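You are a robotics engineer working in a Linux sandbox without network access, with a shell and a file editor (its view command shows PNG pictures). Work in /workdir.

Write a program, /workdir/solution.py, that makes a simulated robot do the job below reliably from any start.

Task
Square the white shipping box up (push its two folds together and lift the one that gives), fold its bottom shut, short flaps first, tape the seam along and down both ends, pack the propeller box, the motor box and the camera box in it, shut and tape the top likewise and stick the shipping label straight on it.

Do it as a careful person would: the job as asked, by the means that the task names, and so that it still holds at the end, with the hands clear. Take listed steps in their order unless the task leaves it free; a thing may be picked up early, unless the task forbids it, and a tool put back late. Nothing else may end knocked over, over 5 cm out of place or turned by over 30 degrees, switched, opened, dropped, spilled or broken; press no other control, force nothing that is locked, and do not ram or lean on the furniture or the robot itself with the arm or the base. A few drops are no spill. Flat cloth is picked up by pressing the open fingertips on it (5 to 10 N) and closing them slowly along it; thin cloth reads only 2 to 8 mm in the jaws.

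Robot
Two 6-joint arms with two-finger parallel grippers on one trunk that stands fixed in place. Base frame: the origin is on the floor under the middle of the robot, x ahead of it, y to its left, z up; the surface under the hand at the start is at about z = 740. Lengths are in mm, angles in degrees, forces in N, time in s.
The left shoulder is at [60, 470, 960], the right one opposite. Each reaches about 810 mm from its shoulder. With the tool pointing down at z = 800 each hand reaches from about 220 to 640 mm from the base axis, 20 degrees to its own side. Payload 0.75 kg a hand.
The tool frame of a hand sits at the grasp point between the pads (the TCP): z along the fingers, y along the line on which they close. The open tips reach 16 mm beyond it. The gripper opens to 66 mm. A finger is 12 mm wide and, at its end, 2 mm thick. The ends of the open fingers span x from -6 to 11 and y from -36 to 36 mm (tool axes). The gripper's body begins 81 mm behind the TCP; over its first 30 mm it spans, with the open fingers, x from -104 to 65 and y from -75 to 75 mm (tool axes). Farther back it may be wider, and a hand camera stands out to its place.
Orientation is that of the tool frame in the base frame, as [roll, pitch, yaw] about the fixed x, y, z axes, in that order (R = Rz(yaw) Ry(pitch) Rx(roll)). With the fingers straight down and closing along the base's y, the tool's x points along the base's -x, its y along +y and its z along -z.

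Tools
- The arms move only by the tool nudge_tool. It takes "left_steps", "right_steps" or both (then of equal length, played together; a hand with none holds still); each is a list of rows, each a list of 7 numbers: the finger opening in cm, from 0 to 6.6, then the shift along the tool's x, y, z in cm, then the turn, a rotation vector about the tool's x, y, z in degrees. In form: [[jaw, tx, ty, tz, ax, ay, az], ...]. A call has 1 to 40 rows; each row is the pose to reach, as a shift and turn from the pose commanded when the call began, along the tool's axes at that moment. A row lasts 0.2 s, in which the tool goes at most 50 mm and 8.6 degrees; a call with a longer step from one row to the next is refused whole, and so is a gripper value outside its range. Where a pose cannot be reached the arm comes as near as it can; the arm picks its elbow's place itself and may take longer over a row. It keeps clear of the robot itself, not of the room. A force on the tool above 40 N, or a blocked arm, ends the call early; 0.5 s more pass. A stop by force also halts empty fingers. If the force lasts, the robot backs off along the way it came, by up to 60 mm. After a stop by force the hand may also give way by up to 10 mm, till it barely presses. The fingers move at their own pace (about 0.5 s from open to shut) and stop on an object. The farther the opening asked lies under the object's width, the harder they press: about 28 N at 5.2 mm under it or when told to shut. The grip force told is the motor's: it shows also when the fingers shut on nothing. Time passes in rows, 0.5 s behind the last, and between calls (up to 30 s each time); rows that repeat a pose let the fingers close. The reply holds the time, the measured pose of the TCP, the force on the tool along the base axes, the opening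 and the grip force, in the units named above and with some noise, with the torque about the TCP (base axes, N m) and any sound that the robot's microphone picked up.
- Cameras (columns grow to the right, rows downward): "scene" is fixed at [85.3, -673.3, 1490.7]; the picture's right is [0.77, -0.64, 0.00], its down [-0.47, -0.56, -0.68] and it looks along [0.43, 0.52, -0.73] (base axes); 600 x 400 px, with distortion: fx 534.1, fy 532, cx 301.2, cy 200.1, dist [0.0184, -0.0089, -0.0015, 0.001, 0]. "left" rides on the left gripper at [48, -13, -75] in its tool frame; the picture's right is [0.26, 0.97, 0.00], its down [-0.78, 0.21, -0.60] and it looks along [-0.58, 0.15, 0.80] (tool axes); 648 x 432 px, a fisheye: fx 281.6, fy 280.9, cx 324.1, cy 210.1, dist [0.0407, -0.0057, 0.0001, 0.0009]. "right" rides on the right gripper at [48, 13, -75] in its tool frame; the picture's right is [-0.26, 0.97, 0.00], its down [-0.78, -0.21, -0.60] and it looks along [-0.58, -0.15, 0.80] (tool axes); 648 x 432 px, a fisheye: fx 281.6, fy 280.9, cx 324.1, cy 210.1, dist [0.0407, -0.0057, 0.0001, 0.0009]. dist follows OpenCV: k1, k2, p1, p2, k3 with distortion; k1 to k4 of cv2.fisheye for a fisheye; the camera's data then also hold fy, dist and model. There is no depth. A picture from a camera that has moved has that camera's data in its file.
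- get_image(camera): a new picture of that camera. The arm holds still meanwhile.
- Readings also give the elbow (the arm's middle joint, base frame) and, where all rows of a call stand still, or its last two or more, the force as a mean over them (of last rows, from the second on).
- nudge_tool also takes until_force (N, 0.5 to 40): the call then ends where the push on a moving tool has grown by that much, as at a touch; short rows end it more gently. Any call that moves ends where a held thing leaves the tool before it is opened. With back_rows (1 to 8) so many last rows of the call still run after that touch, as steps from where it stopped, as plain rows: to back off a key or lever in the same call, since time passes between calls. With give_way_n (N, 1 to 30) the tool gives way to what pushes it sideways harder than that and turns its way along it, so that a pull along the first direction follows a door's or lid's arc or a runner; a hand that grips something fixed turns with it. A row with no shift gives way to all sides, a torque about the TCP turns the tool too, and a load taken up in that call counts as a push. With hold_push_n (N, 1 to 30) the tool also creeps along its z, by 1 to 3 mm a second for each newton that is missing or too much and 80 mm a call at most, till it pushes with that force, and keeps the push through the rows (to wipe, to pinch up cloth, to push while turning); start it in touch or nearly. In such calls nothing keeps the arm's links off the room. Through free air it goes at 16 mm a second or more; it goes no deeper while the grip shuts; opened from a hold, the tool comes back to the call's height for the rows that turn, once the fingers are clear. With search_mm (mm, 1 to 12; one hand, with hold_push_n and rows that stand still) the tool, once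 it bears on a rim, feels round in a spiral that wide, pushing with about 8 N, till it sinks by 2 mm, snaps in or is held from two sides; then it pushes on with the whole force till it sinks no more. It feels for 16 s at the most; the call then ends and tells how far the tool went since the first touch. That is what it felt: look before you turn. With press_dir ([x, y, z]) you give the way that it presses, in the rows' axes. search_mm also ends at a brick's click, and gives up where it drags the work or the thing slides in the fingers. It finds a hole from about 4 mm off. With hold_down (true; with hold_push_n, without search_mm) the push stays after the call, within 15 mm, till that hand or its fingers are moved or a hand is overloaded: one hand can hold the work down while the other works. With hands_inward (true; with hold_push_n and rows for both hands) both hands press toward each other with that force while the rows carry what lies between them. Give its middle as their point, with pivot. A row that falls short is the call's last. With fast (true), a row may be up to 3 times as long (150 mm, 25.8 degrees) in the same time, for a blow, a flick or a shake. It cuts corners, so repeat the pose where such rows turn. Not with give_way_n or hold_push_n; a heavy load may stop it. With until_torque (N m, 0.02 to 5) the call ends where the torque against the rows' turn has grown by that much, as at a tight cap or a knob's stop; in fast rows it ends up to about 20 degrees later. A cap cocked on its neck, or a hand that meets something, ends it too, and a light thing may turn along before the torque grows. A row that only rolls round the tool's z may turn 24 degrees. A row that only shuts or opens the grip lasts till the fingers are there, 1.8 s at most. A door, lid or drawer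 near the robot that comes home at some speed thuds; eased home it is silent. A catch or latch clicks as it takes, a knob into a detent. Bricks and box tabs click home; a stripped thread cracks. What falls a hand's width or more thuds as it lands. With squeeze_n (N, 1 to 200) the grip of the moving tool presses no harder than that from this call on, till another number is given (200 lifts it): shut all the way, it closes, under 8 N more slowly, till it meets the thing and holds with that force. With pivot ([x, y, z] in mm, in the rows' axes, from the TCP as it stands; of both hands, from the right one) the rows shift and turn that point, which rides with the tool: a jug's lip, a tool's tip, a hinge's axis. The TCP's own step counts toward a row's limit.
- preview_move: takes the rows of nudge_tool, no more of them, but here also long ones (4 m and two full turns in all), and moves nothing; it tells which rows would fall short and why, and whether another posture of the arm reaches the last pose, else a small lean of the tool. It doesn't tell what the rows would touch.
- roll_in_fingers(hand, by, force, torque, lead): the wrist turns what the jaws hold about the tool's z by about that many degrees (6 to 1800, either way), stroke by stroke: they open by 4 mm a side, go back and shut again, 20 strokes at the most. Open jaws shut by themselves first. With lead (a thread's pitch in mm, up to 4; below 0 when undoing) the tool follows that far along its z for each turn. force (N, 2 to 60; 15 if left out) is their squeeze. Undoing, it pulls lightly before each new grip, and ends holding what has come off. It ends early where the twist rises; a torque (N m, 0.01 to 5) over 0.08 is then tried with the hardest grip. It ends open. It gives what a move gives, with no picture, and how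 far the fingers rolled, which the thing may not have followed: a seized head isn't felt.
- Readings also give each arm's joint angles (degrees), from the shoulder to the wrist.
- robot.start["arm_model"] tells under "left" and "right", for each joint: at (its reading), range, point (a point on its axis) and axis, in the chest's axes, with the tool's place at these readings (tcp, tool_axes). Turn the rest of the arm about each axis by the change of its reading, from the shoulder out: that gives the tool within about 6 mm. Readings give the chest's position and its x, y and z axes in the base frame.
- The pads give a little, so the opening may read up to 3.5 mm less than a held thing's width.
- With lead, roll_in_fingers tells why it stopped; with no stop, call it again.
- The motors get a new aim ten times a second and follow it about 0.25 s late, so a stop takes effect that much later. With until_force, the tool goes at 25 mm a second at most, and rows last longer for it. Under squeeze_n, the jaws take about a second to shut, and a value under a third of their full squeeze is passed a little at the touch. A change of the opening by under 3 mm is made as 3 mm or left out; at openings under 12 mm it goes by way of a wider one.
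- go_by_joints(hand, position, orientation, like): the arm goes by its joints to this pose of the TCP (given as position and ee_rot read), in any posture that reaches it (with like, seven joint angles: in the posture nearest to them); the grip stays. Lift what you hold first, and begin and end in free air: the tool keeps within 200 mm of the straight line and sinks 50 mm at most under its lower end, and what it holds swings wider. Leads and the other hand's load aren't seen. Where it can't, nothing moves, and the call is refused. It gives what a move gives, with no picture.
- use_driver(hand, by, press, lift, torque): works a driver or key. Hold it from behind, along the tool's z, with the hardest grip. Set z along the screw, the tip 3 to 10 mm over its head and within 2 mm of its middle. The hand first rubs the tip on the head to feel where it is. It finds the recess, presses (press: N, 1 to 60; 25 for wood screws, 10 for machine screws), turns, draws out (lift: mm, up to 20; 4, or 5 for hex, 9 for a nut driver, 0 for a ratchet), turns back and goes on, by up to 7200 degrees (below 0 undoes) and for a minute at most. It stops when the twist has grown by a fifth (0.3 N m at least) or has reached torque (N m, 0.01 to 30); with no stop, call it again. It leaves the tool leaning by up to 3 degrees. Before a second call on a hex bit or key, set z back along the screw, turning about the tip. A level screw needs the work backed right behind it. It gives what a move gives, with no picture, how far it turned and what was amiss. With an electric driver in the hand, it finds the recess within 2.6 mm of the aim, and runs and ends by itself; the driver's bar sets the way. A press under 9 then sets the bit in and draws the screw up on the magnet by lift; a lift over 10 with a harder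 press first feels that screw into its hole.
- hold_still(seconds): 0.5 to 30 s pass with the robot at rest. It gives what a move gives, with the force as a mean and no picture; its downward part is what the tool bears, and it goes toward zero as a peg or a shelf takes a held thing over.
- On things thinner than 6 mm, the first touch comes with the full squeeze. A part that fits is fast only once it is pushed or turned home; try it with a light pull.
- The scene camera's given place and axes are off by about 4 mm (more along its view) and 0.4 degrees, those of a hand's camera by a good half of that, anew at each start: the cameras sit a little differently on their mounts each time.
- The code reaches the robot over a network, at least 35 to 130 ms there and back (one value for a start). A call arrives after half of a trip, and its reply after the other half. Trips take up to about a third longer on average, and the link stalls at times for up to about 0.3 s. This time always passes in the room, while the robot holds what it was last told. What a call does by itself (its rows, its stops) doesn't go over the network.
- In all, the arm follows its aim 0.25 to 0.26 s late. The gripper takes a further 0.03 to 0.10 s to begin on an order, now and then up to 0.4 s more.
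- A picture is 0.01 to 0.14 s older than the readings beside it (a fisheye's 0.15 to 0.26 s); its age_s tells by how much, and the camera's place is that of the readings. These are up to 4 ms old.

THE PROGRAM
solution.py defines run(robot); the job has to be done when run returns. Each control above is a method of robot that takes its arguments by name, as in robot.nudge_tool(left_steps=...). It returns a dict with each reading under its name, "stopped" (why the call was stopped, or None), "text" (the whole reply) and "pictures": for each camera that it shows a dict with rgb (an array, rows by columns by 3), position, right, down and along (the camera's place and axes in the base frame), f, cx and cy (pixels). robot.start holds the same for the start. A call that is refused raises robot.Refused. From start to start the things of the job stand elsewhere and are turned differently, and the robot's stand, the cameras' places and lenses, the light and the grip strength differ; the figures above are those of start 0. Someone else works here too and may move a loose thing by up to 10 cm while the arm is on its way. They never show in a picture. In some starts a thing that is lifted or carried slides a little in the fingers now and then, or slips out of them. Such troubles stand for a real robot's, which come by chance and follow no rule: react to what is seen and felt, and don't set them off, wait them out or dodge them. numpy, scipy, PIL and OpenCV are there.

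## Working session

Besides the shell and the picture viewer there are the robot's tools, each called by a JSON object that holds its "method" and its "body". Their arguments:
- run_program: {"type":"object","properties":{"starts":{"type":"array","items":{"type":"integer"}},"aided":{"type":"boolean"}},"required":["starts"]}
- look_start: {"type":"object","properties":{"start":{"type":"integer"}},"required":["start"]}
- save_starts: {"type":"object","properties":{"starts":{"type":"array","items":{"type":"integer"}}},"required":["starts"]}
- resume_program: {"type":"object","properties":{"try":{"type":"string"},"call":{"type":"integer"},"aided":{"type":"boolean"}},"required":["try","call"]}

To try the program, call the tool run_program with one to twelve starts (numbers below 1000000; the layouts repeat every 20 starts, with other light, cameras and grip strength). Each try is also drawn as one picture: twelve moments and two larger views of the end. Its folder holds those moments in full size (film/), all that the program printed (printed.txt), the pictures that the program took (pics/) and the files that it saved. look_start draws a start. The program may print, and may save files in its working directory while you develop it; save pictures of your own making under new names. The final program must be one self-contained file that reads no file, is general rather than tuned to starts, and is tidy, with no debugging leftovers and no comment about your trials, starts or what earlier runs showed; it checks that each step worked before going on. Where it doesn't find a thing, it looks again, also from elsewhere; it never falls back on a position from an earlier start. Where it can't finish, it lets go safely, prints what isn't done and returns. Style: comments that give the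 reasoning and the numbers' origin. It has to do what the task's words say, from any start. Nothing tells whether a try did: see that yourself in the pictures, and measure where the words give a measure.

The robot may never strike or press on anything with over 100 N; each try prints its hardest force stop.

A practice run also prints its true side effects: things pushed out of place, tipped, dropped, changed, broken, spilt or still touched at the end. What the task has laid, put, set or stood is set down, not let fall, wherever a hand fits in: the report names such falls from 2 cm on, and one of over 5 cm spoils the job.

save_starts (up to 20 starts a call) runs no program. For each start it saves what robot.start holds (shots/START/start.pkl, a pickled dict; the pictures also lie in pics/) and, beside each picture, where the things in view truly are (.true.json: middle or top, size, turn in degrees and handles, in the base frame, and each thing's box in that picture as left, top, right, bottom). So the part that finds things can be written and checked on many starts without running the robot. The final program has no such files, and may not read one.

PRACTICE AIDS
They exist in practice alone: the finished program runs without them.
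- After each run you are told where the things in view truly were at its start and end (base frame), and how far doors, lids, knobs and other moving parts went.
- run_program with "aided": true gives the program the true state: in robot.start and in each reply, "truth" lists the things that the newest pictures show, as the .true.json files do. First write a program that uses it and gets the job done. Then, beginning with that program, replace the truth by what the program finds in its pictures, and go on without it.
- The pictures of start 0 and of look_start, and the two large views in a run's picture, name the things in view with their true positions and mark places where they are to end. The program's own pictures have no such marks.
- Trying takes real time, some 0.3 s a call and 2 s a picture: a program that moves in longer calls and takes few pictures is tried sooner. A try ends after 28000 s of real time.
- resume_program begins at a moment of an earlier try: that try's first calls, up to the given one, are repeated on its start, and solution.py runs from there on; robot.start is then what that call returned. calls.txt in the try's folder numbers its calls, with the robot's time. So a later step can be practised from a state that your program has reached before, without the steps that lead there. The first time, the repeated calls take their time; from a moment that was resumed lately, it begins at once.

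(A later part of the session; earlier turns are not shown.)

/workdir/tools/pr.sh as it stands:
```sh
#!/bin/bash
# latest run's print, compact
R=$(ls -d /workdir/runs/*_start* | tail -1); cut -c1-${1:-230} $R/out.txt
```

```bash
cd /workdir; tools/pr.sh 200 | sed 's/ fresh//; s/  */ /g'
```

```text
STEP 413 tape the bottom t=0 cpu=0
 413 pick tape g room 47 ()
 417 arrive tape gun [ 405.6 -697.7 769. ] 17.0 met 0.37 | off [-5.4 -0.7 0. ] yaw 16.0 tilt 0
 426 hold tape gun [ 407.6 -693.9 763.3] 18.9 met 0.52 | off [-3.4 1.1 -5.7] yaw 15.0 tilt 0 grasp moved [ 3.7 -0.2 -9.3] [-2.5 -3.6 0.8] gap 22.0
 427 tape shippi room 64 (55, 25)
VARIANT A 0
 436 hold tape gun [ 273.6 19.2 1119.1] -32.8 met 0.59 | off [ 3.6 -5.8 0.1] yaw -32.0 tilt 94 grasp moved [ 0.5 0.4 -5.4] [-2.7 3.1 2.1] gap 21.6
 top 440:rip 441:rip, rip
 443 goal [ 0. 112. 13.] read [ 2.7 108.4 17.6] true [ 4. 118.6 14.6] twist [ 1.9 -0.5 1.2] F [-12. -14. -2.] box [0. 0. 0.] 90
 445 goal [ -0. 122. 11.] read [ 1.2 122.2 -0.2] true [ 4.5 133.7 -5.2] twist [ 2.9 -0.8 1.5] F [-14. -17. -8.] box [0. 0. 0.] 90
 447 goal [ -0. 134. 6.] read [ 3.6 131. 4.1] true [ 4.6 142.6 -1.2] twist [ 3. -0.5 1. ] F [-15. -18. -8.] box [0. 0. 0.] 90
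 454 goal [ 0. 122. 6.] read [ 4.3 114.3 12.5] true [ 6.6 125.5 6.8] twist [ 2.9 -0.5 1.2] F [14. 22. 0.] box [0. 0. 0.] 90
 456 goal [ 0. 122. -15.] read [ 1.5 116.8 -15.4] true [ 2.7 129.5 -22.2] twist [ 3.7 -0.5 0.9] F [2. 6. 2.] box [0. 0. 0.] 90 455:rip
 458 goal [ 0. 122. -50.] read [ 0.9 117.2 -52.8] true [ 3.3 130. -59.9] twist [ 3.8 -0.6 1.1] F [3. 6. 1.] box [0. 0. 0.] 90
 away 462:snap
VARIANT B 0
 465 hold tape gun [ 241.5 45.3 1176. ] -40.1 met 0.21 | off [ 4.5 -5.7 -1. ] yaw -37.0 tilt 91 grasp moved [ 0.5 0.4 -5.4] [-2.7 3.1 2.1] gap 21.6
 top 469:rip 470:rip, rip, rip
 472 goal [ -0. 100. 13.7] read [ 3.6 94.9 16.9] true [ 3.7 101.7 15.4] twist [ 1.2 -0.3 0.7] F [-12. -15. -1.] box [0. 0. 0.] 90
 474 goal [ 0. 104. 13.7] read [ 4. 99.2 17.1] true [ 5.8 108.1 14.3] twist [ 1.7 -0.5 1.2] F [-12. -15. -2.] box [0. 0. 0.] 90
 476 goal [ 0. 108. 13.7] read [ 2. 104.1 17. ] true [ 4.2 112.4 14.3] twist [ 1.6 -0.5 1.2] F [-11. -15. -1.] box [0. 0. 0.] 90
 478 goal [ -0. 112. 13.7] read [ 3.7 106.5 16.7] true [ 4.7 114.8 13.6] twist [ 1.7 -0.3 0.8] F [-13. -16. -1.] box [0. 0. 0.] 90
 480 goal [ 0. 116. 13.7] read [ -2.2 120.8 2.8] true [ -0.9 130.1 -2.2] twist [ 2.3 -0.5 0.9] F [-11. -13. -7.] box [0. 0. 0.] 90
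 482 goal [ 0. 118.8 4. ] read [ 4.2 115.1 -2. ] true [ 7. 129.3 -10.8] twist [ 4.4 -0.6 1.2] F [-1. 5. -1.] box [0. 0. 0.] 90 481:rip
 484 goal [ -0. 118.8 -15. ] read [ 4.6 114.2 -19.7] true [ 5.1 129.1 -29.4] twist [ 4.9 -0.3 0.5] F [2. 8. 1.] box [0. 0. 0.] 90 483:rip
 486 goal [ 0. 118.8 -50. ] read [ 2.8 114.2 -57.2] true [ 5.4 130.1 -67. ] twist [ 5.2 -0.6 1. ] F [3. 7. 0.] box [0. 0. 0.] 90 485:rip
 away 490:snap
VARIANT A 5
 493 hold tape gun [ 247.9 47.8 1174.6] -40.9 met 0.06 | off [ 3.9 -6.2 0.6] yaw -38.0 tilt 91 grasp moved [ 0.5 0.4 -5.4] [-2.7 3.1 2.1] gap 22.0
 top 500:rip 501:rip, rip
 503 goal [ 0. 117. 13.] read [ 3.9 112.6 18. ] true [ 3.7 119.4 13.4] twist [ 1.4 -0.4 1. ] F [-11. -15. -1.] box [-1. 0. 0.] 90
 505 goal [ -0. 127. 11.] read [ 1.5 129.8 -1.8] true [ 2.4 137. -8.2] twist [ 2.3 -0.4 0.8] F [-14. -19. -8.] box [-1. 0. 0.] 90
 507 goal [ -0. 139. 6.] read [ 3.6 136.5 1.8] true [ 5.6 143.9 -4.2] twist [ 2.2 -0.5 1.1] F [-14. -19. -8.] box [-1. 0. 0.] 90
 514 goal [ 0. 127. 6.] read [ 2.8 119.8 9.4] true [ 3.8 130.5 0.1] twist [ 3.7 -0.4 0.8] F [16. 23. -1.] box [-1. 0. 0.] 90
 516 goal [ -0. 127. -15.] read [ 1.7 120. -17.8] true [ 4. 128.6 -26.2] twist [ 3.1 -0.5 1.1] F [-8. -7. -4.] box [-1. 0. 0.] 90
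 518 goal [ 0. 127. -50.] read [ 0.9 120. -52.9] true [ 2.2 129.5 -61.2] twist [ 3.5 -0.4 0.8] F [2. 6. 0.] box [-1. 0. 0.] 90
 away 522:snap
VARIANT B 5
 525 hold tape gun [ 239.4 48.1 1176.6] -40.4 met 0.06 | off [ 3.4 -4.9 1.6] yaw -37.0 tilt 91 grasp moved [ 0.5 0.4 -5.4] [-2.7 3.1 2.1] gap 21.6
 top 531:rip 532:rip, rip, rip
 534 goal [ -0. 105. 13.7] read [ 2.9 99.7 19.4] true [ 3.8 104.5 15.4] twist [ 1.3 -0.3 0.6] F [-11. -15. -1.] box [-1. 0. 0.] 90
 536 goal [ 0. 109. 13.7] read [ 3.4 103.9 19.4] true [ 5.8 108.7 15.4] twist [ 1.3 -0.5 1.3] F [ -9. -11. 1.] box [-1. 0. 0.] 90
 538 goal [ 0. 113. 13.7] read [ 4.8 107.6 18.6] true [ 5.4 111.8 14.6] twist [ 1.3 -0.3 0.7] F [-12. -16. -1.] box [-1. 0. 0.] 90
 540 goal [ -0. 117. 13.7] read [ 0.8 123.1 6.5] true [ 1.2 132.4 -4.2] twist [ 3. -0.3 0.7] F [-11. -13. -8.] box [-1. 0. 0.] 90
 542 goal [ 0. 121.1 4. ] read [ 4.4 117.2 -2.8] true [ 6.4 129.3 -13.8] twist [ 4.6 -0.6 1.1] F [-8. -4. -4.] box [-1. 0. 0.] 90 541:rip
 544 goal [ 0. 121.1 -15. ] read [ 4.8 116.5 -18.6] true [ 4.7 127.9 -29.8] twist [ 4.6 -0.2 0.3] F [2. 7. 1.] box [-1. 0. 0.] 90 543:rip
 546 goal [ -0. 121.1 -50. ] read [ 4.5 116. -55.9] true [ 5.6 129.5 -70.1] twist [ 5.6 -0.4 0.6] F [1. 7. 1.] box [-1. 0. 0.] 90
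 away 550:snap
VARIANT A -6
 553 hold tape gun [ 243.9 51. 1176.2] -39.9 met 0.03 | off [ 3.9 -5. 3.2] yaw -38.0 tilt 91 grasp moved [ 0.5 0.4 -5.4] [-2.7 3.1 2.1] gap 22.0
 top 560:rip 561:rip, rip
 563 goal [ 0. 106. 13.] read [ 3.1 101.9 18.6] true [ 3.6 105.9 14.4] twist [ 1.1 -0.3 0.7] F [-13. -16. -2.] box [-1. 0. 0.] 90 562:rip
 565 goal [ 0. 116. 11.] read [ 4.2 108.7 17.7] true [ 4.7 112.5 14.2] twist [ 1. -0.3 0.6] F [-11. -17. 0.] box [-1. 0. 0.] 90
 567 goal [ 0. 128. 6.] read [ 4. 125. 4.4] true [ 4.6 133. -3.5] twist [ 2.9 -0.3 0.7] F [-14. -18. -8.] box [-1. 0. 0.] 90
 572 goal [ -0. 116. 6.] read [ 4.3 115.4 10.7] true [ 4.2 130.9 -3.4] twist [ 6. -0.2 0.3] F [10. 17. -4.] box [-1. 0. 0.] 90 571:rip
 574 goal [ 0. 116. -15.] read [ 1.3 114.6 -15.3] true [ 1. 129.1 -28.9] twist [ 5.8 -0.2 0.1] F [1. 8. 1.] box [-1. 0. 0.] 90
 576 goal [ 0. 116. -50.] read [ 0.6 114.8 -53.2] true [ 1. 128.9 -67.5] twist [ 5.9 -0.2 0.3] F [2. 7. 1.] box [-1. 0. 0.] 90 575:rip
 away 580:snap
VARIANT B -6
 583 hold tape gun [ 247.1 40.5 1181.4] -39.4 met 0.00 | off [ 1.1 -2.5 9.4] yaw -39.0 tilt 91 grasp moved [ 0.5 0.4 -5.4] [-2.7 3.1 2.1] gap 21.6
 top 588:rip 589:rip, rip
 591 goal [ 0. 94. 13.7] read [ 3.8 87.9 21.6] true [ 6.4 83.7 15.5] twist [ 0.3 -0.5 1.2] F [-12. -15. -1.] box [-1. 0. 0.] 90
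 593 goal [ 0. 98. 13.7] read [ 3.2 92.4 20.3] true [ 4.2 87.3 14.5] twist [ 0.1 -0.3 0.7] F [-10. -15. -1.] box [-1. 0. 0.] 90
 595 goal [ 0. 102. 13.7] read [ 2.1 98.4 20.6] true [ 2.9 94.1 13.7] twist [ 0.4 -0.3 0.6] F [-13. -15. -0.] box [-1. 0. 0.] 90
 597 goal [ 0. 106. 13.7] read [ 3.1 100.2 19.9] true [ 4.6 94.7 14.8] twist [-0. -0.4 0.9] F [-12. -14. -1.] box [-1. 0. 0.] 90
 599 goal [ -0. 110. 13.7] read [ 3.4 105.2 19.7] true [ 3.3 98.9 15.4] twist [-0.6 -0.2 0.5] F [-12. -16. -0.] box [-1. 0. 0.] 90 598:rip
 601 goal [ -0. 114. 13.7] read [ 3.1 109. 19. ] true [ 4.2 102.4 14.4] twist [-0.6 -0.2 0.6] F [-12. -15. -2.] box [-1. 0. 0.] 90
 603 goal [ 0. 118. 13.7] read [ 3.5 114. 18.7] true [ 3.8 107.4 14.4] twist [-0.8 -0.2 0.5] F [-12. -16. -1.] box [-1. 0. 0.] 90
 605 goal [ -0. 122. 13.7] read [ 3.2 118.9 18.3] true [ 2.8 112.3 14.4] twist [-0.8 -0.2 0.4] F [-12. -16. -2.] box [-1. 0. 0.] 90
 607 goal [ 0. 126. 13.7] read [ 3.7 122.3 18.4] true [ 3.2 115.4 15.2] twist [-1.2 -0.2 0.4] F [-13. -17. -2.] box [-1. 0. 0.] 90
 609 goal [ -0. 130. 13.7] read [ -0.4 135.5 0.9] true [ 0.1 137.3 -12.2] twist [ 2.9 -0.3 0.5] F [-14. -18. -9.] box [-1. 0. 0.] 90
 611 goal [ 0. 116. 4.] read [ 4.3 114.7 -2. ] true [ 1. 129.1 -25.7] twist [ 8.2 0.2 -0.7] F [15. 24. -2.] box [-1. 0. 0.] 90 610:rip
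 613 goal [ 0. 116. -15.] read [ 3.5 113.3 -21.2] true [ -2. 127.9 -44.7] twist [ 8.3 0.5 -1.3] F [2. 8. 1.] box [-1. 0. 0.] 90 612:rip
 615 goal [ 0. 116. -50.] read [ 4.9 112.8 -52.7] true [ -2. 130.3 -78.5] twist [ 9.3 0.8 -1.9] F [2. 8. 3.] box [-1. 0. 0.] 90
 away 619:snap
END 621 t=1001 cpu=4
```

```bash
cd /workdir && ls && wc -l final/*.py
```

```text
__pycache__
b.sh
final
pics
r.sh
runs
shots
solution.py
src
start0
tools
v
   193 final/1geo.py
   183 final/2bot.py
   240 final/3plan.py
   297 final/4see.py
   231 final/5things.py
   448 final/6acts.py
   157 final/7look.py
   146 final/8plan.py
   254 final/9job.py
  2149 total
```

```bash
cd /workdir && cat final/6acts.py
```

```text
# ---------------------------------------------------------------------------------------------------------------
# Actions. Each gives orders to `bot`, the real one or a rehearsal of it. Its last arguments are the ways in which
# it can be done. Without a target, one that moves the box is rehearsed no farther than its setting out.
# Side +1 is the left hand's, side -1 the right hand's.

# A hand that has nothing to do waits here, high and far out, with its camera toward the work.
REST = {"left": pose([250, 400, 1080], axes_zx(lean(-50, 25), -rz(-50) @ X)),
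        "right": pose([270, -470, 1080], axes_zx(lean(50, 25), -rz(50) @ X))}


def both(function, *arguments):
    return {"left": function(1, *arguments), "right": function(-1, *arguments)}


def pick(bot, thing, hand, grasp):
    """Takes a thing from the table. `grasp` is the tool's pose in the thing's frame."""
    def above(height):
        return {hand: shifted(thing.frame() @ grasp, height * Z)}

    bot.jaws(**{hand: min(OPEN, thing.width + 18)})
    bot.travel(**{other(hand): REST[other(hand)]})
    bot.arrive(thing, **above(75))
    for height in (45, 0):
        bot.move(**above(height), step=10)
        bot.settle(hand)
    lifted = above(80)
    bot.grip(**{hand: 0})
    bot.hold(hand, thing, grasp)
    bot.move(**lifted, step=12)


def put(bot, thing, hand, grasp, place):
    """Lays the thing down with its frame at `place`. For the last 8 mm the arm no longer bears its weight."""
    def above(height):
        return {hand: shifted(place @ grasp, height * Z)}

    grasp = bot.hold(hand, thing, grasp)
    bot.travel(**above(70))
    grasp = bot.hold(hand, thing, grasp)
    bot.move(**above(40), step=12)
    bot.settle(hand)
    bot.move(**above(8), step=10)
    bot.release(hand)
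    bot.move(**above(0), step=3)
    bot.grip(**{hand: min(OPEN, thing.width + 18)})
    bot.move(**above(70), step=12)


def slide(bot, box, target, along, left_way, right_way):
    """Slides the flat box over the table between the fingertips, `along` its folds from their middle.

    The left hand, which has far to reach, leans with shut fingers; the right one's stand upright and keep the fold down.
    """
    def at_fold(side, ground, out, height):
        if side > 0:
            slant, azimuth = left_way
            return ground @ tip_at([along, LONG / 2 + 3 + out, height + 1.5], lean(azimuth, slant), -rz(azimuth + 90) @ X)
        slant, facing = right_way
        point = [along, -LONG / 2 - SHORT * cos(box.corner) - out, SHORT * sin(max(box.corner - 4, 0)) + height]
        return ground @ tip_at(point, lean(90, slant), -facing * Y, 3.5 - 5.5 * facing)

    start, end = box.ground(), (target or box).ground()
    bot.jaws(left=0, right=OPEN)
    bot.arrive(box, **both(at_fold, start, 10, 50))
    bot.move(**both(at_fold, start, 10, 8), step=10)
    bot.settle(*HANDS, tolerance=1.5)
    bot.move(**both(lambda side: [at_fold(side, start, out, -0.5) for out in (10, 0)]), step=3)
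    way = [blend(start, end, s) for s in (0, 0, *np.linspace(0, 1, 7))]
    bot.move(**both(lambda side: [at_fold(side, ground, 0, -0.5) for ground in way]), step=8, turn=2,
             push=both(lambda side: -6 * side * way[5][:3, 1] - Z))
    for ground in way[4::2]:
        bot.sweep(moved(ground @ inv(start), box.balls()))
    bot.move(**both(lambda side: [at_fold(side, end, 8, height) for height in (2, 20)]), step=5)
    bot.move(**both(at_fold, end, 10, 60))


def open_up(bot, box):
    """Pushes the folds together and lifts the right one, which gives, along its arc till the box is square.

    Each fingertip stands on the table and leans so that its leading edge meets the fold at the crease, 3 and 5 mm up.
    As the left wall rises, the left hand leans out of its way.
    """
    ground = box.ground()

    def left(corner, out=0, height=-1):
        slant = np.interp(corner, [20, 80], [17, 52])
        return ground @ tip_at([0, LONG / 2 + 11 * cos(slant) + 3 * sin(corner) + out, height], lean(-90, slant), Y, 9)

    def right(corner, out=0, height=4):
        radius = np.interp(corner, [0, 30, 60], [SHORT, SHORT - 2, SHORT - 10])
        y = -LONG / 2 - radius * cos(corner) - CARD * sin(corner) - out
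        return ground @ tip_at([0, y, height + radius * sin(corner)], lean(90, 28), -Y, -2)

    def swing(first, last, **how):
        corners = np.linspace(first, last, int((last - first) / 4) + 2)
        bot.move(left=[left(corner) for corner in corners], right=[right(corner) for corner in corners], **how)

    squeeze = both(lambda side: -16 * side * ground[:3, 1])
    bot.jaws(left=OPEN, right=OPEN)
    bot.arrive(box, left=left(0, 13, 45), right=right(0, 13, 50))
    bot.move(left=left(0, 12, 5), right=right(0, 12, 10), step=10)
    bot.settle(*HANDS, tolerance=1.5)
    bot.move(left=[left(0, 12), left(0)], right=[right(0, 12), right(0)], step=3)
    bot.move(left=[left(0)] * 3, right=[right(0)] * 3, push=squeeze)
    swing(0, 10, push=squeeze)
    swing(10, 92, wait=10)
    for corner in (10, 50, 92):
        bot.sweep(box.at(corner=corner).balls())
    bot.move(right=[right(corner) for corner in range(88, 20, -4)] + [right(24, 25), right(24, 25, 60)])
    bot.move(left=left(92, 10, 60), step=12)


def stand_up(bot, box, target, facing):
    """Scoops up the upper bottom flap, pinches it, and turns the box bottom up in the air; dragged, it would fall flat."""
    rise, half = CARD + SHORT * sin(box.corner), LONG_HINGE + FLAP
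    far_edge = box.ground() @ pose([half, -SHORT / 2 * cos(box.corner), 0])

    def at_flap(edge, tipped, slant, opening):
        """The lower pad, 28 mm from its end, is at the flap's edge while the box is tipped about `edge`."""
        R = axes_zx(lean(0, slant), -facing * Y)
        return edge @ pose(ry(tipped) @ [-2 * half, 0, rise + 2 * (opening == 0)] - R @ [3.5, facing * opening / 2, -12], R)

    scoop = at_flap(far_edge, 0, 45, OPEN)
    bot.jaws(right=OPEN)
    bot.travel(left=REST["left"])
    bot.arrive(box, right=shifted(scoop, far_edge[:3, :3] @ [-40, 0, 24]))
    bot.settle("right", tolerance=2)
    bot.move(right=[shifted(scoop, far_edge[:3, :3] @ [-8, 0, -8])] + [at_flap(far_edge, a, 45 + a / 3, OPEN) for a in range(0, 26, 3)], step=6)
    bot.jaws(right=0)
    bot.move(right=at_flap(far_edge, 32, 58, 0), wait=3)
    end = target.ground() @ pose([-CARD - SHORT / 2 * sin(box.corner), 0, 0]) if target else far_edge
    way = [(shifted(blend(far_edge, end, s), 25 * Z), 32 + 58 * s) for s in np.linspace(0, bool(target), 8)]
    bot.move(right=[at_flap(edge, a, 90 - a, 0) for edge, a in way], step=10)
    for edge, a in way[::2]:
        bot.sweep(moved(edge @ pose(R=ry(a)) @ inv(far_edge), box.balls()))
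    if target:
        down = shifted(at_flap(end, 90, 0, 0), -Z)
        bot.move(right=down, step=5)
        bot.grip(right=40)
        bot.move(right=shifted(down, 60 * Z))


def carry(bot, box, target, bend, slants):
    """Carries the box by its upright short flaps. By turning them it bends the corners to `bend` on the way, if given."""
    def at_flap(side, rim, corner, lift):
        R = rz(corner - 90)
        return rim @ pose(side * (LONG / 2 * Y + R @ (CARD / 2 * Y)) + (45 + lift) * Z, R @ axes_zx(lean(0, slants[side < 0]), -X))

    start, end = box.rim(), (target or box).rim()
    way = [(blend(start, end, s), box.corner) for s in np.linspace(0, 1, 7)]
    if bend:
        way += [(end, corner) for corner in (*np.linspace(box.corner, bend, 14), *[bend] * 4, *np.linspace(bend, target.corner, 8))]
    bot.jaws(left=40, right=40)
    bot.arrive(box, **both(at_flap, *way[0], 62))
    bot.settle(*HANDS, tolerance=2)
    bot.move(**both(at_flap, *way[0], 0), step=12)
    bot.grip(left=0, right=0)
    bot.move(**both(at_flap, *way[0], 12), step=6)
    bot.move(**both(lambda side: [at_flap(side, rim, corner, 12) for rim, corner in way]), step=20)
    for rim, corner in way[3::3]:
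        bot.sweep(box.at(*rim[:2, 3], heading(rim[:, 0]), corner).balls())
    bot.move(**both(at_flap, *way[-1], -1), step=4)
    bot.grip(left=36, right=36)
    bot.move(**both(at_flap, *way[-1], 62), step=15)


def crease(bot, box, opening, slants):
    """Folds the short flaps in and pinches each against its wall. Bent that far, they spring back to about level."""
    rim = box.rim()

    def astride(side, inward, height):
        """The inner fingertip's place, from the flap's hinge, while the jaws are open."""
        point = [20, side * (LONG / 2 - inward + OPEN / 2), SHORT_HINGE - LONG_HINGE + height]
        return rim @ tip_at(point, lean(0, slants[side < 0]), -X)

    def arc(side):
        return [astride(side, 52 * sin(a) - np.interp(a, [0, 60, 90], [20, 8, 6]), 52 * cos(a) + CARD * sin(a)) for a in np.arange(0, 91, 7.5)]

    inward = (OPEN + opening) / 2 - CARD
    bot.jaws(left=OPEN, right=OPEN)
    bot.arrive(box, **both(astride, -32, 100))
    bot.settle(*HANDS, tolerance=2)
    bot.move(**both(astride, -32, 55))
    bot.move(**both(arc))
    bot.move(**both(astride, inward, -38), step=8)
    bot.grip(left=opening, right=opening)
    bot.move(**both(astride, inward, -38), wait=4)
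    bot.grip(left=OPEN, right=OPEN)
    bot.move(**both(astride, inward, 100), step=15)


def fold(bot, box, swings):
    """Folds both long flaps down at once, so that the pushes cancel. They spring back half way."""
    rim = box.rim()

    def on_flap(side, a, out=0):
        off = np.interp(a, [-35, 0, 60, 90], [11, 8, 6, CARD]) + out
        point = [side * (SHORT / 2 - 60 * sin(a) + off * cos(a)), 0, 60 * cos(a) + off * sin(a)]
        azimuth = 90 + 90 * side + swings[side < 0]
        return rim @ tip_at(point, lean(azimuth, np.interp(a, [-35, 0, 90], [52, 42, 52])), -rz(azimuth) @ X, 0)

    def against(side, a):
        return rim[:3, :3] @ vec(-side * cos(a), 0, -sin(a)) * np.interp(a, [-30, 0, 30, 90], [0, 4, 7, 9])

    first = min(0, *box.flaps.value[2:])
    bot.jaws(left=0, right=0)
    bot.arrive(box, **both(on_flap, first, 24))
    bot.settle(*HANDS, tolerance=2)
    bot.move(**both(on_flap, first, 3))
    for last in (20, 55, 92):
        bot.move(**both(lambda side: [on_flap(side, a) for a in np.linspace(first, last, 7)]), push=both(against, last), wait=3)
        first = last
    bot.move(**both(lambda side: [on_flap(side, a) for a in range(90, 19, -10)] + [on_flap(side, 20, 20)]))


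# The jaws hold the handle next to the roll, near the gun's centre of weight. To reach both ends of the box they have
# to lean toward its head; the plain grasp serves only to move the gun about.
GUN_GRASP, PLAIN_GUN_GRASP = pose([-44, -17, 4], axes_zx(lean(0, 35), X)), pose([-40, -17, 4], axes_zx(-Z, -X))


def tape(bot, box, gun, steepest, swing):
    """Rolls the tape up one end, along the seam and down the other end, while the left hand keeps the flaps shut.

    Tape sticks where the roller presses with some 6 N. The gun is always drawn, never pushed, or it would jam.
    """
    rim = box.rim()

    def roller(y, z, pitch):
        """At pitch 0 the handle points up; with more it leans the way that the gun goes."""
        return rim @ pose([0, y, z], np.column_stack([-Z, -Y, -X]) @ rz(pitch)) @ pose(-gun.tip) @ grasp

    def roll(rows):
        for y, z, pitch, push_y, push_z, step in rows:
            bot.move(right=roller(y, z, pitch), push={"right": rim[:3, :3] @ [0, push_y, push_z]}, step=step, turn=3, wait=int(y == -122))

    def on_seam(height):
        return rim @ tip_at([0, 85, height], lean(-90, 38), Y, -2)

    def beside_seam(height):
        return rim @ tip_at([62, -10, height], lean(180 + swing, 48), rz(swing) @ X, -2)

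    def checked_grasp():
        held = bot.hold("right", gun, GUN_GRASP)
        if (np.array(gap(held, GUN_GRASP)) > [10, 7]).any():
            raise Hindered("the tape gun has slid in the fingers")
        return held

    grasp = checked_grasp()
    bot.jaws(left=62)
    bot.arrive(box, left=on_seam(85))
    bot.move(left=on_seam(62))
    bot.settle("left")
    bot.move(left=on_seam(25), step=8, push={"left": -14 * Z})
    bot.jaws(left=40)
    bot.move(left=on_seam(CARD), step=5, push={"left": -20 * Z})
    bot.travel(right=roller(-150, -55, -10))
    grasp = bot.hold("right", gun, grasp)
    bot.move(right=roller(-150, -55, -10))
    bot.settle("right")
    # The roller's axis (y, z), the gun's pitch, the push (y, z) and the length of a row. The end walls are at 113.5.
    roll([(-133, -55, -10, 0, 0, 5), (-122, -55, -10, 7, 0, 4), (-122, 0, -5, 7, 3, 5), (-122.4, 8, 2, 6.7, -0.4, 4),
          (-118, 12.5, 10, 5.6, -3.7, 4), (-112, 14, 17, 3, -6, 4), (-65, 14, 22, 3, -6, 5)])
    # The tape now holds the flaps, and the left hand clears the seam. It goes on holding the box down.
    bot.move(left=on_seam(30), step=8)
    bot.jaws(left=30)
    bot.move(left=beside_seam(40))
    bot.move(left=beside_seam(CARD), step=8, push={"left": -20 * Z})
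    # The tape sticks a little behind the roller, which therefore leaves the edge slowly and still pressing.
    roll([(y, z, steepest, *rest) for y, z, *rest in (
        (96, 13.7, 2, -7, 6), (104, 13.7, 2, -7, 3), (112, 12.7, 2, -7, 2), (120, 9.7, 1, -7, 2), (126, 3.7, 0, -6, 2),
        (127, -2.3, -2, -4, 2), (124, -7.3, -7, -2, 2), (124, -53, -7, -3, 4), (134, -53, 0, 0, 5), (134, -20, 0, 0, 3))])
    # Drawn away from the box, the tape tightens over the blade and is cut.
    roll([(134, 30, 45, 0, 0, 5), (134, 70, 30, 0, 0, 6), (134, 110, 20, 0, 0, 8)])
    bot.move(left=beside_seam(60), step=12)


def clasp(frame, half, roll, tilt, swing, slant, out=0):
    """Both hands on opposite walls. The left one's open fingers roll the box, the right one's shut fingers are its pivot."""
    left = tip_at([half + out + 5.5 * abs(sin(tilt)), 0, 0], [-cos(tilt), 0, -sin(tilt)], [-sin(tilt), 0, cos(tilt)])
    return {"left": frame @ pose(R=rx(roll)) @ left, "right": frame @ tip_at([-half - out - 3, 0, 0], lean(swing, slant), -Z)}


def squeezed(bot, clasps, force, **how):
    """Moves through the clasps while the hands press toward each other."""
    across = unit(apply(clasps[-1]["left"], [3.5, 0, 16]) - apply(clasps[-1]["right"], [3.5, 0, 16]))
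    bot.move(**{h: [poses[h] for poses in clasps] for h in HANDS}, push=both(lambda side: -side * force * across), **how)


def take_between(bot, box, *hold):
    bot.jaws(left=OPEN, right=0)
    bot.arrive(box, **clasp(*hold, 25))
    bot.settle(*HANDS)
    bot.move(**clasp(*hold), step=5)
    squeezed(bot, [clasp(*hold)] * 3, 15)


def set_down(bot, frame, *hold):
    lowered = clasp(shifted(frame, -3 * Z), *hold)
    squeezed(bot, [lowered], 15, step=4)
    squeezed(bot, [lowered] * 3, 0)
    bot.move(**clasp(frame, *hold, 25), step=6)


# Here the box turns clear of the table and of the robot's plate, and both arms reach it with level hands.
TURNING_PLACE = pose([315, 15, 995], rz(48))


def flip(bot, box, target, tilt, swing):
    """Turns the box over between the hands, which hold the long walls 86 mm from the shut bottom."""
    half, start = SHORT / 2 + CARD, box.rim() @ pose(-82 * Z)

    def way(frame, roll, tilt, shares):
        """From the table straight up, then over to the turning place."""
        frames = [shifted(blend(frame, TURNING_PLACE, s * s), (s - s * s) * (TURNING_PLACE - frame)[2, 3] * Z) for s in shares]
        for T in frames[::2]:
            bot.sweep(moved(T @ pose(R=rx(roll)) @ inv(start), box.balls()))
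        return [clasp(T, half, roll, tilt * (1 - s * s), swing + (-30 - swing) * s, 45 + 15 * s) for T, s in zip(frames, shares)]

    take_between(bot, box, start, half, 0, tilt, swing, 45)
    squeezed(bot, way(start, 0, tilt, np.linspace(0.1, 1, 7)), 15, step=10, turn=4)
    if target:
        end = target.ground() @ pose(86 * Z)
        squeezed(bot, [clasp(TURNING_PLACE, half, -roll, 0, -30, 60) for roll in range(6, 181, 6)], 15)
        squeezed(bot, way(end, -180, -35, np.linspace(1, 0.12, 7)), 15, step=15, turn=4)
        set_down(bot, end, half, -180, -35, swing, 45)


def shove(bot, box, target, turn, tilt, swing):
    """Carries the box between the hands, by its long walls or (turn 90) by its ends, once its flaps give no hold."""
    start, end = (b.rim() @ pose(-28 * Z, rz(turn)) for b in (box, target or box))
    hold = (LONG / 2 if turn else SHORT / 2) + CARD, 0, tilt, swing, 45
    take_between(bot, box, start, *hold)
    way = [shifted(blend(start, end, s), 9 * Z) for s in np.linspace(0, 1, 7)]
    squeezed(bot, [clasp(way[0], *hold)], 15, step=5)
    squeezed(bot, [clasp(T, *hold) for T in way], 15, step=15)
    for T in way[2::2]:
        bot.sweep(moved(T @ inv(start), box.balls()))
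    set_down(bot, end, *hold)


def flare(bot, box, slants):
    """Bends the long top flaps outward, where they stay at some 30 degrees: between upright ones no hand fits in."""
    rim = box.rim()

    def astride(side, x, height):
        return rim @ tip_at([side * (x + OPEN / 2), 0, height + 2], lean(-90 * side, slants[side < 0]), side * Y)

    def swing(first, last, force):
        angles = np.linspace(first, last, 6)
        bot.move(**both(lambda side: [astride(side, SHORT / 2 + 55 * sin(a), 55 * cos(a)) for a in angles]),
                 push=both(lambda side: rim[:3, :3] @ vec(side * cos(last), 0, -sin(last)) * force), wait=2)

    bot.jaws(left=OPEN, right=OPEN)
    bot.arrive(box, **both(astride, 60, 98))
    bot.settle(*HANDS, tolerance=2)
    bot.move(**both(astride, 60, 55), step=12)
    bot.move(**both(astride, 72, 55), step=6)
    swing(0, 34, 8)
    swing(34, 68, 8)
    bot.sweep(box.at(flaps=[0, 0, -70, -70]).balls())
    swing(68, 15, 0)
    bot.move(**both(astride, 85, 98))


def ware_grasp(ware, turn, slant=22, off=None):
    """From above, across the ware's width; as given, it is the grasp for packing."""
    point = [ware.slot[4] if off is None else off, 0, ware.size[2] / 2 - 3]
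    return pose(R=rz(turn)) @ pose(point, axes_zx(lean(0, slant), -X))


def stow(bot, box, ware):
    """Sets the ware in the left hand down in its slot."""
    x, y, turn, roll, _ = ware.slot

    def above(height):
        # High up the left arm does not reach the far end, so the ware goes there as it sinks.
        place = [x, np.interp(height, [120, 180], [y, 24]), 2 * CARD + ware.size[2] / 2 + height]
        return box.ground() @ pose(place, rx(-roll) @ rz(turn - 90 * round(heading(grasp[:, 2]) / 90))) @ grasp

    grasp = bot.hold("left", ware, ware_grasp(ware, 0))
    bot.arrive(box, left=above(180))
    grasp = bot.hold("left", ware, grasp)
    bot.move(left=[above(180), above(120), above(100)], step=12)
    bot.settle("left")
    bot.move(left=above(3 + ware.width / 2 * sin(roll)), step=8)
    bot.release("left")
    bot.grip(left=ware.width + 10)
    bot.move(left=[above(120), above(180)], step=15)


def label_grasp(skew, bend):
    """The fingertips are 14 mm in from the free end. They point `skew` off the label's length and `bend` down against it."""
    R = ry(bend) @ rz(skew) @ axes_zx(X, -Y)
    return pose(vec(-43, -0.3 * skew, 0) - R @ [3.5, 0, 16], R)


def peel(bot, label, skew):
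    """Pinches the label's free end and peels it off upward. It then hangs 15 degrees below the fingers' line."""
    def at_label(back, *shift):
        return label.frame() @ shifted(label_grasp(skew, 18), shift) @ pose(-back * Z)

    bot.jaws(left=24)
    bot.travel(right=REST["right"])
    bot.arrive(label, left=at_label(35, 0, 0, 0))
    for back in (25, 0):
        bot.move(left=at_label(back, 0, 0, 0), step=5)
        bot.settle("left")
    bot.grip(left=0)
    bot.move(left=[at_label(0, x, 0, z) for x, z in ((0, 12), (3, 30), (10, 55), (20, 85), (20, 130))], step=4)
    bot.hold("left", label, label_grasp(skew, -15))


LABEL_X = 32.0    # on the lid's half at +x; its edge stays 8 mm from the lid's


def stick(bot, box, label, skew, swing):
    """Sets the label's far end on the lid and lowers the rest about it; the right hand holds it down and rubs it on."""
    lid = box.rim() @ pose([LABEL_X, 0, 5.5], rz(-90))

    def lowered(angle, dip, back=0, up=0):
        """The label's line slopes by `angle` down to its far end, the fingers' line by `dip`."""
        root = pose(vec(57 - 100 * cos(angle) - back, 0, 100 * sin(angle) + up), ry(dip + 15))
        return lid @ root @ pose([43, 0, 0]) @ grasp

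    def pressing(x, height):
        return lid @ tip_at([x, 0, height], lean(180 + swing, 25), rz(swing) @ X)

    def press(x):
        bot.move(right=pressing(x, 15), step=10)
        bot.move(right=pressing(x, -1), step=4, push={"right": -8 * Z})

    grasp = bot.hold("left", label, label_grasp(skew, -15))
    bot.jaws(right=50)
    bot.arrive(box, left=lowered(36, 20, up=40), right=pressing(95, 50))
    for angle in (36, 30, 22, 14, 7, 2):
        bot.move(left=lowered(angle, np.interp(angle, [2, 36], [31, 20])), step=4)
        bot.settle("left")
    bot.release("left")
    press(20)
    bot.jaws(left=12)
    bot.move(left=[lowered(2, 31, 3, 3.5)] * 4 + [lowered(2, 31, 52, 4.5)], step=3)
    bot.move(left=lowered(2, 31, 77, 57))
    for last, x in zip((20, 48, -10, -30), (48, -10, -30, -50)):
        bot.move(right=pressing(last, 15), step=6)
        press(x)
    bot.move(right=[pressing(-50, 15), pressing(0, 70)], step=10)
```

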